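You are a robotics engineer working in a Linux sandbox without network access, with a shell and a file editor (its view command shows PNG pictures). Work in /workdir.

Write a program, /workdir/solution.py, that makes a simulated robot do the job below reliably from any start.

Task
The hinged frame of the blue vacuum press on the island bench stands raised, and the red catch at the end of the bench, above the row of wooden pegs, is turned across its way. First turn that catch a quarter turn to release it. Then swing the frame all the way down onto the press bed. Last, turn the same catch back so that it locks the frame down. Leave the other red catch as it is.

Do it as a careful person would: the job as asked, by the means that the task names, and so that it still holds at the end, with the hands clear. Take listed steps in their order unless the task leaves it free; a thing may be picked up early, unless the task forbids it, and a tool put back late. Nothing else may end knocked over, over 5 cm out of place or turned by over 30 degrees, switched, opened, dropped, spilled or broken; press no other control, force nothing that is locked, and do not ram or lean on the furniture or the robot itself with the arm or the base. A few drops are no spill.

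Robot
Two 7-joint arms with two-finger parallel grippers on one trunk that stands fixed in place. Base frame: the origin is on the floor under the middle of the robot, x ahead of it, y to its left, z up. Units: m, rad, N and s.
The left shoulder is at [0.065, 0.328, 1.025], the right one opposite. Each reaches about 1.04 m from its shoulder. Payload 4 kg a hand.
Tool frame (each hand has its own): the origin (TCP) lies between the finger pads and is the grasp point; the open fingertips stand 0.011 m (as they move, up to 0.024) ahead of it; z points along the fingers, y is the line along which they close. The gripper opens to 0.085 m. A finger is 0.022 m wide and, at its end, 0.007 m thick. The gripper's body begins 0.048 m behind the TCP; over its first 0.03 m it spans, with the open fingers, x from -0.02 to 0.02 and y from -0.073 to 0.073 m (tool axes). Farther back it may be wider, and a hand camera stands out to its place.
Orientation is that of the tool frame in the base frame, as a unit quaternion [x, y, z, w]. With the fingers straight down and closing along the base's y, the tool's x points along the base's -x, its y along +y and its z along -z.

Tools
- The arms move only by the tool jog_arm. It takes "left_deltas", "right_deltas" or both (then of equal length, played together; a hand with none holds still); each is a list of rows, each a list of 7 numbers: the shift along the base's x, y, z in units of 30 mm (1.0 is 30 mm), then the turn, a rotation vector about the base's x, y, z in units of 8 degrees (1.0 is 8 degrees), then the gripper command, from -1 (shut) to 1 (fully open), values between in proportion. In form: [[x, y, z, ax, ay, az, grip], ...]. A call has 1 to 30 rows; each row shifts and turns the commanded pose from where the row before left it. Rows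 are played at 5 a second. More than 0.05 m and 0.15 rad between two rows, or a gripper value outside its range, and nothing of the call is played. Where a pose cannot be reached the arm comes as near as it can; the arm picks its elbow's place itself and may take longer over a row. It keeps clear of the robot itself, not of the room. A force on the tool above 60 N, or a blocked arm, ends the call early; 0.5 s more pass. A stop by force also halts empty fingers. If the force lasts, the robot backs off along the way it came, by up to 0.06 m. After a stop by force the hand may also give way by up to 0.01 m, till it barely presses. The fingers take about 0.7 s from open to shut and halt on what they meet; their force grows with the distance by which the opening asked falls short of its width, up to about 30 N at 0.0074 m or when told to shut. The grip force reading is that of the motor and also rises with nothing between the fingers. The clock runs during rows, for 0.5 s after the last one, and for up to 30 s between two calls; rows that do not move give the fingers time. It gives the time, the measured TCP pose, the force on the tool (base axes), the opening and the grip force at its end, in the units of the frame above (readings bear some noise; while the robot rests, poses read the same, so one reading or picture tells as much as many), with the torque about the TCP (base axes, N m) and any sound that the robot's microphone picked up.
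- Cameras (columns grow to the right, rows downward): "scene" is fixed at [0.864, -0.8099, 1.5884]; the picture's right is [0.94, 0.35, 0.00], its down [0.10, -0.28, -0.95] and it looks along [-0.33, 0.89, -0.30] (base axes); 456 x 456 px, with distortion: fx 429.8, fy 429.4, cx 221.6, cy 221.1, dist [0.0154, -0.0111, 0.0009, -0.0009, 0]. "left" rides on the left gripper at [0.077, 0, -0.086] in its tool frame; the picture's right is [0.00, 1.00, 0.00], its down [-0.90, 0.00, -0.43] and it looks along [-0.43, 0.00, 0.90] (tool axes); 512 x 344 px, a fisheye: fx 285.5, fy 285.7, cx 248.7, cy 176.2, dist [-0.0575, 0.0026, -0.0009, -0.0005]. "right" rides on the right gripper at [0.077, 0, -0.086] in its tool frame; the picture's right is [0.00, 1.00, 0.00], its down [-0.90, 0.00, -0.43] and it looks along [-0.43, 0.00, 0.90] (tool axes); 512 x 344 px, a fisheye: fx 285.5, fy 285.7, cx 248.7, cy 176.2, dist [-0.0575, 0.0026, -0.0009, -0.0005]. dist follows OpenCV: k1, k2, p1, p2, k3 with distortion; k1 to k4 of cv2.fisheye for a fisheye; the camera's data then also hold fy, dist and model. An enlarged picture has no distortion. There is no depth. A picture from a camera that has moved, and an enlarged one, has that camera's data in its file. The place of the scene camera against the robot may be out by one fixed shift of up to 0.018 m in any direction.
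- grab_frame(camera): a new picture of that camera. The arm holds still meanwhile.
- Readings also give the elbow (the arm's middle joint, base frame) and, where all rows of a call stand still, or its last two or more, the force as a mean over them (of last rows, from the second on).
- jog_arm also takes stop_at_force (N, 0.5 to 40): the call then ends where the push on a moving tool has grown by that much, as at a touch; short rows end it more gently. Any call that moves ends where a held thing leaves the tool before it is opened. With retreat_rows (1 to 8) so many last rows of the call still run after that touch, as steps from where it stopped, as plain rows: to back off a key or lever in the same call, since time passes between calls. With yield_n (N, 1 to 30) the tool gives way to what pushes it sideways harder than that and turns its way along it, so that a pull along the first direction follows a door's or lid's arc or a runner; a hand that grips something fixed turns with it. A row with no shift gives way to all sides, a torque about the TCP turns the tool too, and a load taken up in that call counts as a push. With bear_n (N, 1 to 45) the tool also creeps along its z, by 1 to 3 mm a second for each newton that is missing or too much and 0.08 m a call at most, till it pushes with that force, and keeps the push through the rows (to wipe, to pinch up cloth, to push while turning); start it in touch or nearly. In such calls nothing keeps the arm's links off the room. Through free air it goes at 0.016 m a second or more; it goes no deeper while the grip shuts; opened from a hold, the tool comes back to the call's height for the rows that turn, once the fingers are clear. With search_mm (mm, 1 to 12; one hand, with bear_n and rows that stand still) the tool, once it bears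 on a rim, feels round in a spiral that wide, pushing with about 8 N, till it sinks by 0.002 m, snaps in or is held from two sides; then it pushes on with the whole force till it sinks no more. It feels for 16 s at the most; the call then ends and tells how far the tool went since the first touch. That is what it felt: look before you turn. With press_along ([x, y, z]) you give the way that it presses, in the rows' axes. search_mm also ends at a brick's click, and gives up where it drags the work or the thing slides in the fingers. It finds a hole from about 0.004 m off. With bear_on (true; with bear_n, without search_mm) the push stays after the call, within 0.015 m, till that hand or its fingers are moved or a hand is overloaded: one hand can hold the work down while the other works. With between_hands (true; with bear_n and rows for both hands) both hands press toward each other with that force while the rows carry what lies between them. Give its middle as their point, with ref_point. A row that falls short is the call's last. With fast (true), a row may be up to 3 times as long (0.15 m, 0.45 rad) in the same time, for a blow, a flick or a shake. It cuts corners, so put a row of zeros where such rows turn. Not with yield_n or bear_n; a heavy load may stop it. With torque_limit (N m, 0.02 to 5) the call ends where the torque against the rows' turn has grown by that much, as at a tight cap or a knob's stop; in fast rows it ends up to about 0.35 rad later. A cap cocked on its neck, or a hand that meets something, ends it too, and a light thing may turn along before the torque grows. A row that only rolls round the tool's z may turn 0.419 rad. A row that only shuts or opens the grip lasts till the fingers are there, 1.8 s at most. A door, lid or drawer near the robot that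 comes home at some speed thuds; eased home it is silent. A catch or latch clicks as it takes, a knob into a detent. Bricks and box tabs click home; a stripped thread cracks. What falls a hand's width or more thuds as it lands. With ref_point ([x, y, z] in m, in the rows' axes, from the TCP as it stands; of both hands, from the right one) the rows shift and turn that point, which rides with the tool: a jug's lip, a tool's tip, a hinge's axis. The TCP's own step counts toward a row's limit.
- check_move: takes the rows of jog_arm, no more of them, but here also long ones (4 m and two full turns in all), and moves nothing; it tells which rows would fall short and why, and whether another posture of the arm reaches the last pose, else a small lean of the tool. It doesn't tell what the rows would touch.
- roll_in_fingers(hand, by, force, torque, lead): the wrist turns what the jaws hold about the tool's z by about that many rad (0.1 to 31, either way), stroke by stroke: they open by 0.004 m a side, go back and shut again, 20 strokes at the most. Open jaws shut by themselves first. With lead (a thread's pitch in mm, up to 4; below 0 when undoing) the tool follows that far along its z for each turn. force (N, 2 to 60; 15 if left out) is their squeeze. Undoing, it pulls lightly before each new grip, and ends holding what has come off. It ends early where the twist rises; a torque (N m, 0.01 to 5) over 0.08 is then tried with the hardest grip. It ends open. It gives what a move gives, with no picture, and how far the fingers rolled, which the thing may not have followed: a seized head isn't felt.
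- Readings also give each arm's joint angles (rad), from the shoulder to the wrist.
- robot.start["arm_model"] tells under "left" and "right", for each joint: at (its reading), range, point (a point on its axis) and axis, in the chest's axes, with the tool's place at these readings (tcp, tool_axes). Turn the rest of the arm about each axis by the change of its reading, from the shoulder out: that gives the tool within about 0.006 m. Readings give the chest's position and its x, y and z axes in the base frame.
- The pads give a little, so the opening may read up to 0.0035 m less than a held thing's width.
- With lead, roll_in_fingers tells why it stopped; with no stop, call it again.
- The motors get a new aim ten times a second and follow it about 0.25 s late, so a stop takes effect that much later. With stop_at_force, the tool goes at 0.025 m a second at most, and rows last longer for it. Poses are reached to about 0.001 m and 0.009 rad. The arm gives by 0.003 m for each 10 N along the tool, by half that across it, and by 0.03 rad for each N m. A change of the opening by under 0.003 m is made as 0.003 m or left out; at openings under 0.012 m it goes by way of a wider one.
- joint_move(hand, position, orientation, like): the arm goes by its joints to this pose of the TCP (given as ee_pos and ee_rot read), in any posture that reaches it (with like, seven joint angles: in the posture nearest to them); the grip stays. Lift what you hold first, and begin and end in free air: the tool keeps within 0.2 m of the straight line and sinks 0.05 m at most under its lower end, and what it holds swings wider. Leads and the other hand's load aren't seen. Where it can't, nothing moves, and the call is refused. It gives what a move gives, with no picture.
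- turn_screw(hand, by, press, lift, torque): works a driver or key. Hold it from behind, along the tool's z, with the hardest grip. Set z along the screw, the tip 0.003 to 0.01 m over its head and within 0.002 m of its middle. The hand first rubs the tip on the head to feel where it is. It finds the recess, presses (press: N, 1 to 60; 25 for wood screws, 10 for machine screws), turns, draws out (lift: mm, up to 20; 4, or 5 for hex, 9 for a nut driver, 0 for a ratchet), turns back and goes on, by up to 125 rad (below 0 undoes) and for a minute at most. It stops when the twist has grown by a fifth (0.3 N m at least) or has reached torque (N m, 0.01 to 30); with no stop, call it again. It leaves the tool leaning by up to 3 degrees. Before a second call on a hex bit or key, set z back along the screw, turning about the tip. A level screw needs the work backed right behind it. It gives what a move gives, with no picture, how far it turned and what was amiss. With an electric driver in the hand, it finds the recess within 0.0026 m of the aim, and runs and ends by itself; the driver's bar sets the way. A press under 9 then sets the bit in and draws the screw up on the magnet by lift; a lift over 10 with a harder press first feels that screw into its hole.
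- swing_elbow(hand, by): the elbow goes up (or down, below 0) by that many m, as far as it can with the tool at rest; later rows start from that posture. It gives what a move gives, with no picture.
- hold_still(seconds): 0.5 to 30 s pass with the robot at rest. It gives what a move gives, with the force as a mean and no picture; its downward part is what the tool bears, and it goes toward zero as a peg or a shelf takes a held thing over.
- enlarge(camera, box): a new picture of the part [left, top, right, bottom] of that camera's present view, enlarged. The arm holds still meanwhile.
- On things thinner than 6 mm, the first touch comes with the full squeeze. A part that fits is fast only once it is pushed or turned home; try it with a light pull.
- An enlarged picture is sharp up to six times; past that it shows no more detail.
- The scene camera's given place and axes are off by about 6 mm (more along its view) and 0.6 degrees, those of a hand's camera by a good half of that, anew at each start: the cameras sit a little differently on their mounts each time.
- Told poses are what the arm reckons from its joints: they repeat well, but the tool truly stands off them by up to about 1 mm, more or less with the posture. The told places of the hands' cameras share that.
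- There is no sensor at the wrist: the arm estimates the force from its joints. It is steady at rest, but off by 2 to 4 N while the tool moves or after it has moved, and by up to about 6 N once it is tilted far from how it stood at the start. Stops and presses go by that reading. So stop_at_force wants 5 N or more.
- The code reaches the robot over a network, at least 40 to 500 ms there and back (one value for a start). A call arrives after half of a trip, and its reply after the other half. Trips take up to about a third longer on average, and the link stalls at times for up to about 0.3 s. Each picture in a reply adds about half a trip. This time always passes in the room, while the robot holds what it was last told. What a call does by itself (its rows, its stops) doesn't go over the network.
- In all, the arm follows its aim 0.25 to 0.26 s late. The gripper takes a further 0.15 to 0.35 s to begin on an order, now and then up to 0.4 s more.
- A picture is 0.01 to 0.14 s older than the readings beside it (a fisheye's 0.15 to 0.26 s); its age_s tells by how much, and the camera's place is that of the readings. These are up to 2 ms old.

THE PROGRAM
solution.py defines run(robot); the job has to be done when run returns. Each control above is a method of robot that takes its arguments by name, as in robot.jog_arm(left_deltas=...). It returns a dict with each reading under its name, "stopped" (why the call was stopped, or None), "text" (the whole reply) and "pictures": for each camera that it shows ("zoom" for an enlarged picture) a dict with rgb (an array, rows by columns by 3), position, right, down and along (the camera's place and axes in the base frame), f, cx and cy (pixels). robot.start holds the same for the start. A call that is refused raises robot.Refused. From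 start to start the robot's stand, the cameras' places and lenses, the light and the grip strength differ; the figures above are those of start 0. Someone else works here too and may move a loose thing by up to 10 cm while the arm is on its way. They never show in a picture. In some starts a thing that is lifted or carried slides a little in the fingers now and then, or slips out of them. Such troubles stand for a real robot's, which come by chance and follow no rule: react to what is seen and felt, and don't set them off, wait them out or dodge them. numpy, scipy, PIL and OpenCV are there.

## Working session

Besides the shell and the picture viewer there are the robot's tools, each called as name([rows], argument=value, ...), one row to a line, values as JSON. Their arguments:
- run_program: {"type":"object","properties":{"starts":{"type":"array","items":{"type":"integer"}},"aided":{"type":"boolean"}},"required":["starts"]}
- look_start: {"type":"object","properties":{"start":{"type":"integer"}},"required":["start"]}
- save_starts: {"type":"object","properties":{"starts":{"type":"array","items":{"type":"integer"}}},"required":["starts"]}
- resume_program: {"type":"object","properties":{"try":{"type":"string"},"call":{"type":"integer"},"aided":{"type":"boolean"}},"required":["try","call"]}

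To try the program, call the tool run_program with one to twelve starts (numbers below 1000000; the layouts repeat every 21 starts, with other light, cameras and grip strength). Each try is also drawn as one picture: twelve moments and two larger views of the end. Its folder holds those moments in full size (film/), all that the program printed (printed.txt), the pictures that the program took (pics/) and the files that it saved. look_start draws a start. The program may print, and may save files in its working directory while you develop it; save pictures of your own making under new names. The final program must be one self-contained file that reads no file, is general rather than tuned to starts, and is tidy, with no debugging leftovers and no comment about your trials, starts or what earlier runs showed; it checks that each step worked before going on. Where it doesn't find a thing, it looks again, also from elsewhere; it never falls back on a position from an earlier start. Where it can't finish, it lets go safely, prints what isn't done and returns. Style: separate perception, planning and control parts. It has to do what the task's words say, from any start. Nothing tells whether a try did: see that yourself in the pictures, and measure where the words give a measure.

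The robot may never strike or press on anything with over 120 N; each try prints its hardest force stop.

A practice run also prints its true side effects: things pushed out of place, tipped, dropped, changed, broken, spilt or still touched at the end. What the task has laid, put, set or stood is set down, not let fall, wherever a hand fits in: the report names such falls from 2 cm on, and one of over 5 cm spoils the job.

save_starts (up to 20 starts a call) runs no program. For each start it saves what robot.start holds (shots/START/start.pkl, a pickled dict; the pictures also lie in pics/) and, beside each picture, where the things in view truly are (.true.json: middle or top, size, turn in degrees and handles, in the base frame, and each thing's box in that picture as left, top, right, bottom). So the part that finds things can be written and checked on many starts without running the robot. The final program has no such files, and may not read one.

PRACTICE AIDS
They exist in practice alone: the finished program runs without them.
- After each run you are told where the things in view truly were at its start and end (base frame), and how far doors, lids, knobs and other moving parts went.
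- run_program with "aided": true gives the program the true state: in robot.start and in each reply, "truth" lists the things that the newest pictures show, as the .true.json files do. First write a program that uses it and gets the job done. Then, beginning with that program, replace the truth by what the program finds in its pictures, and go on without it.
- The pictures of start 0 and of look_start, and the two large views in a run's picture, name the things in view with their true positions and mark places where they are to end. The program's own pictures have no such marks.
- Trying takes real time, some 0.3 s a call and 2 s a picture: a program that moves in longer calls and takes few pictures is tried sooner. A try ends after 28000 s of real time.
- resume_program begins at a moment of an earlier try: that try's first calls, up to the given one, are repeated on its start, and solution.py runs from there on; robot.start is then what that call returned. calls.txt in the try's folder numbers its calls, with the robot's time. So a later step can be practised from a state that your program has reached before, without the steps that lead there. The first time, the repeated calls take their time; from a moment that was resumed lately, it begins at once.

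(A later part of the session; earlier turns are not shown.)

View /workdir/runs/016_start210/film.png

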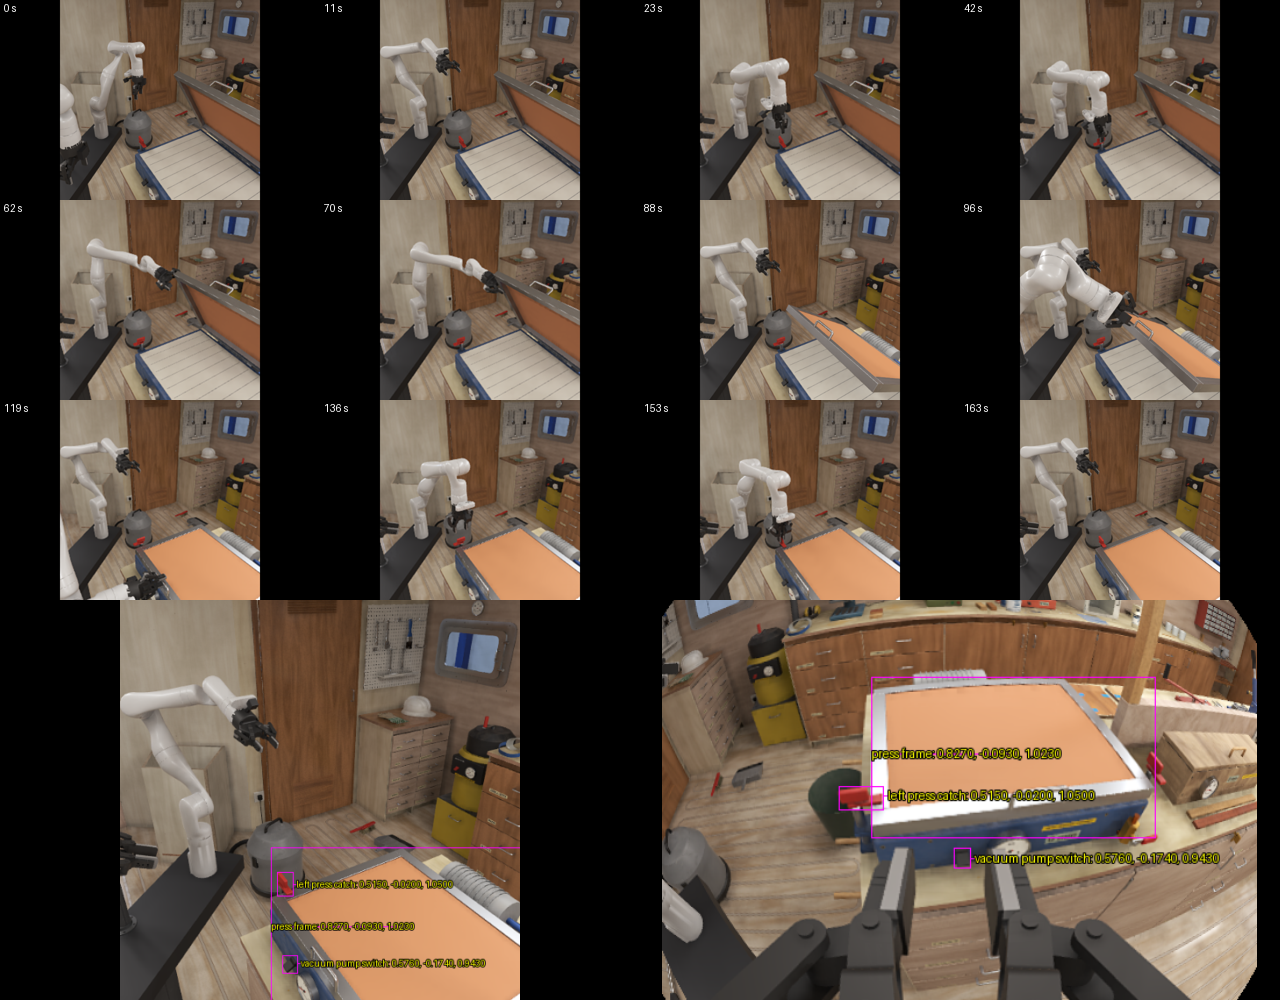

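```bash
cd /workdir; cmp solution.py dev/final.py && echo same; for s in runs/016_start2*; do echo "$s: $(cat $s/printed.txt)"; done; grep -nE "open\(|truth|pickle|np\.load|imread|imwrite|\.save" solution.py || echo "no file access or truth use"
```

```text
same
runs/016_start200: Done: the frame is down and locked by its catch.
runs/016_start201: Done: the frame is down and locked by its catch.
runs/016_start202: Done: the frame is down and locked by its catch.
runs/016_start203: Done: the frame is down and locked by its catch.
runs/016_start204: Done: the frame is down and locked by its catch.
runs/016_start205: Done: the frame is down and locked by its catch.
runs/016_start206: Done: the frame is down and locked by its catch.
runs/016_start207: Done: the frame is down and locked by its catch.
runs/016_start208: Done: the frame is down and locked by its catch.
runs/016_start209: Done: the frame is down and locked by its catch.
runs/016_start210: Done: the frame is down and locked by its catch.
runs/016_start211: Done: the frame is down and locked by its catch.
no file access or truth use
```

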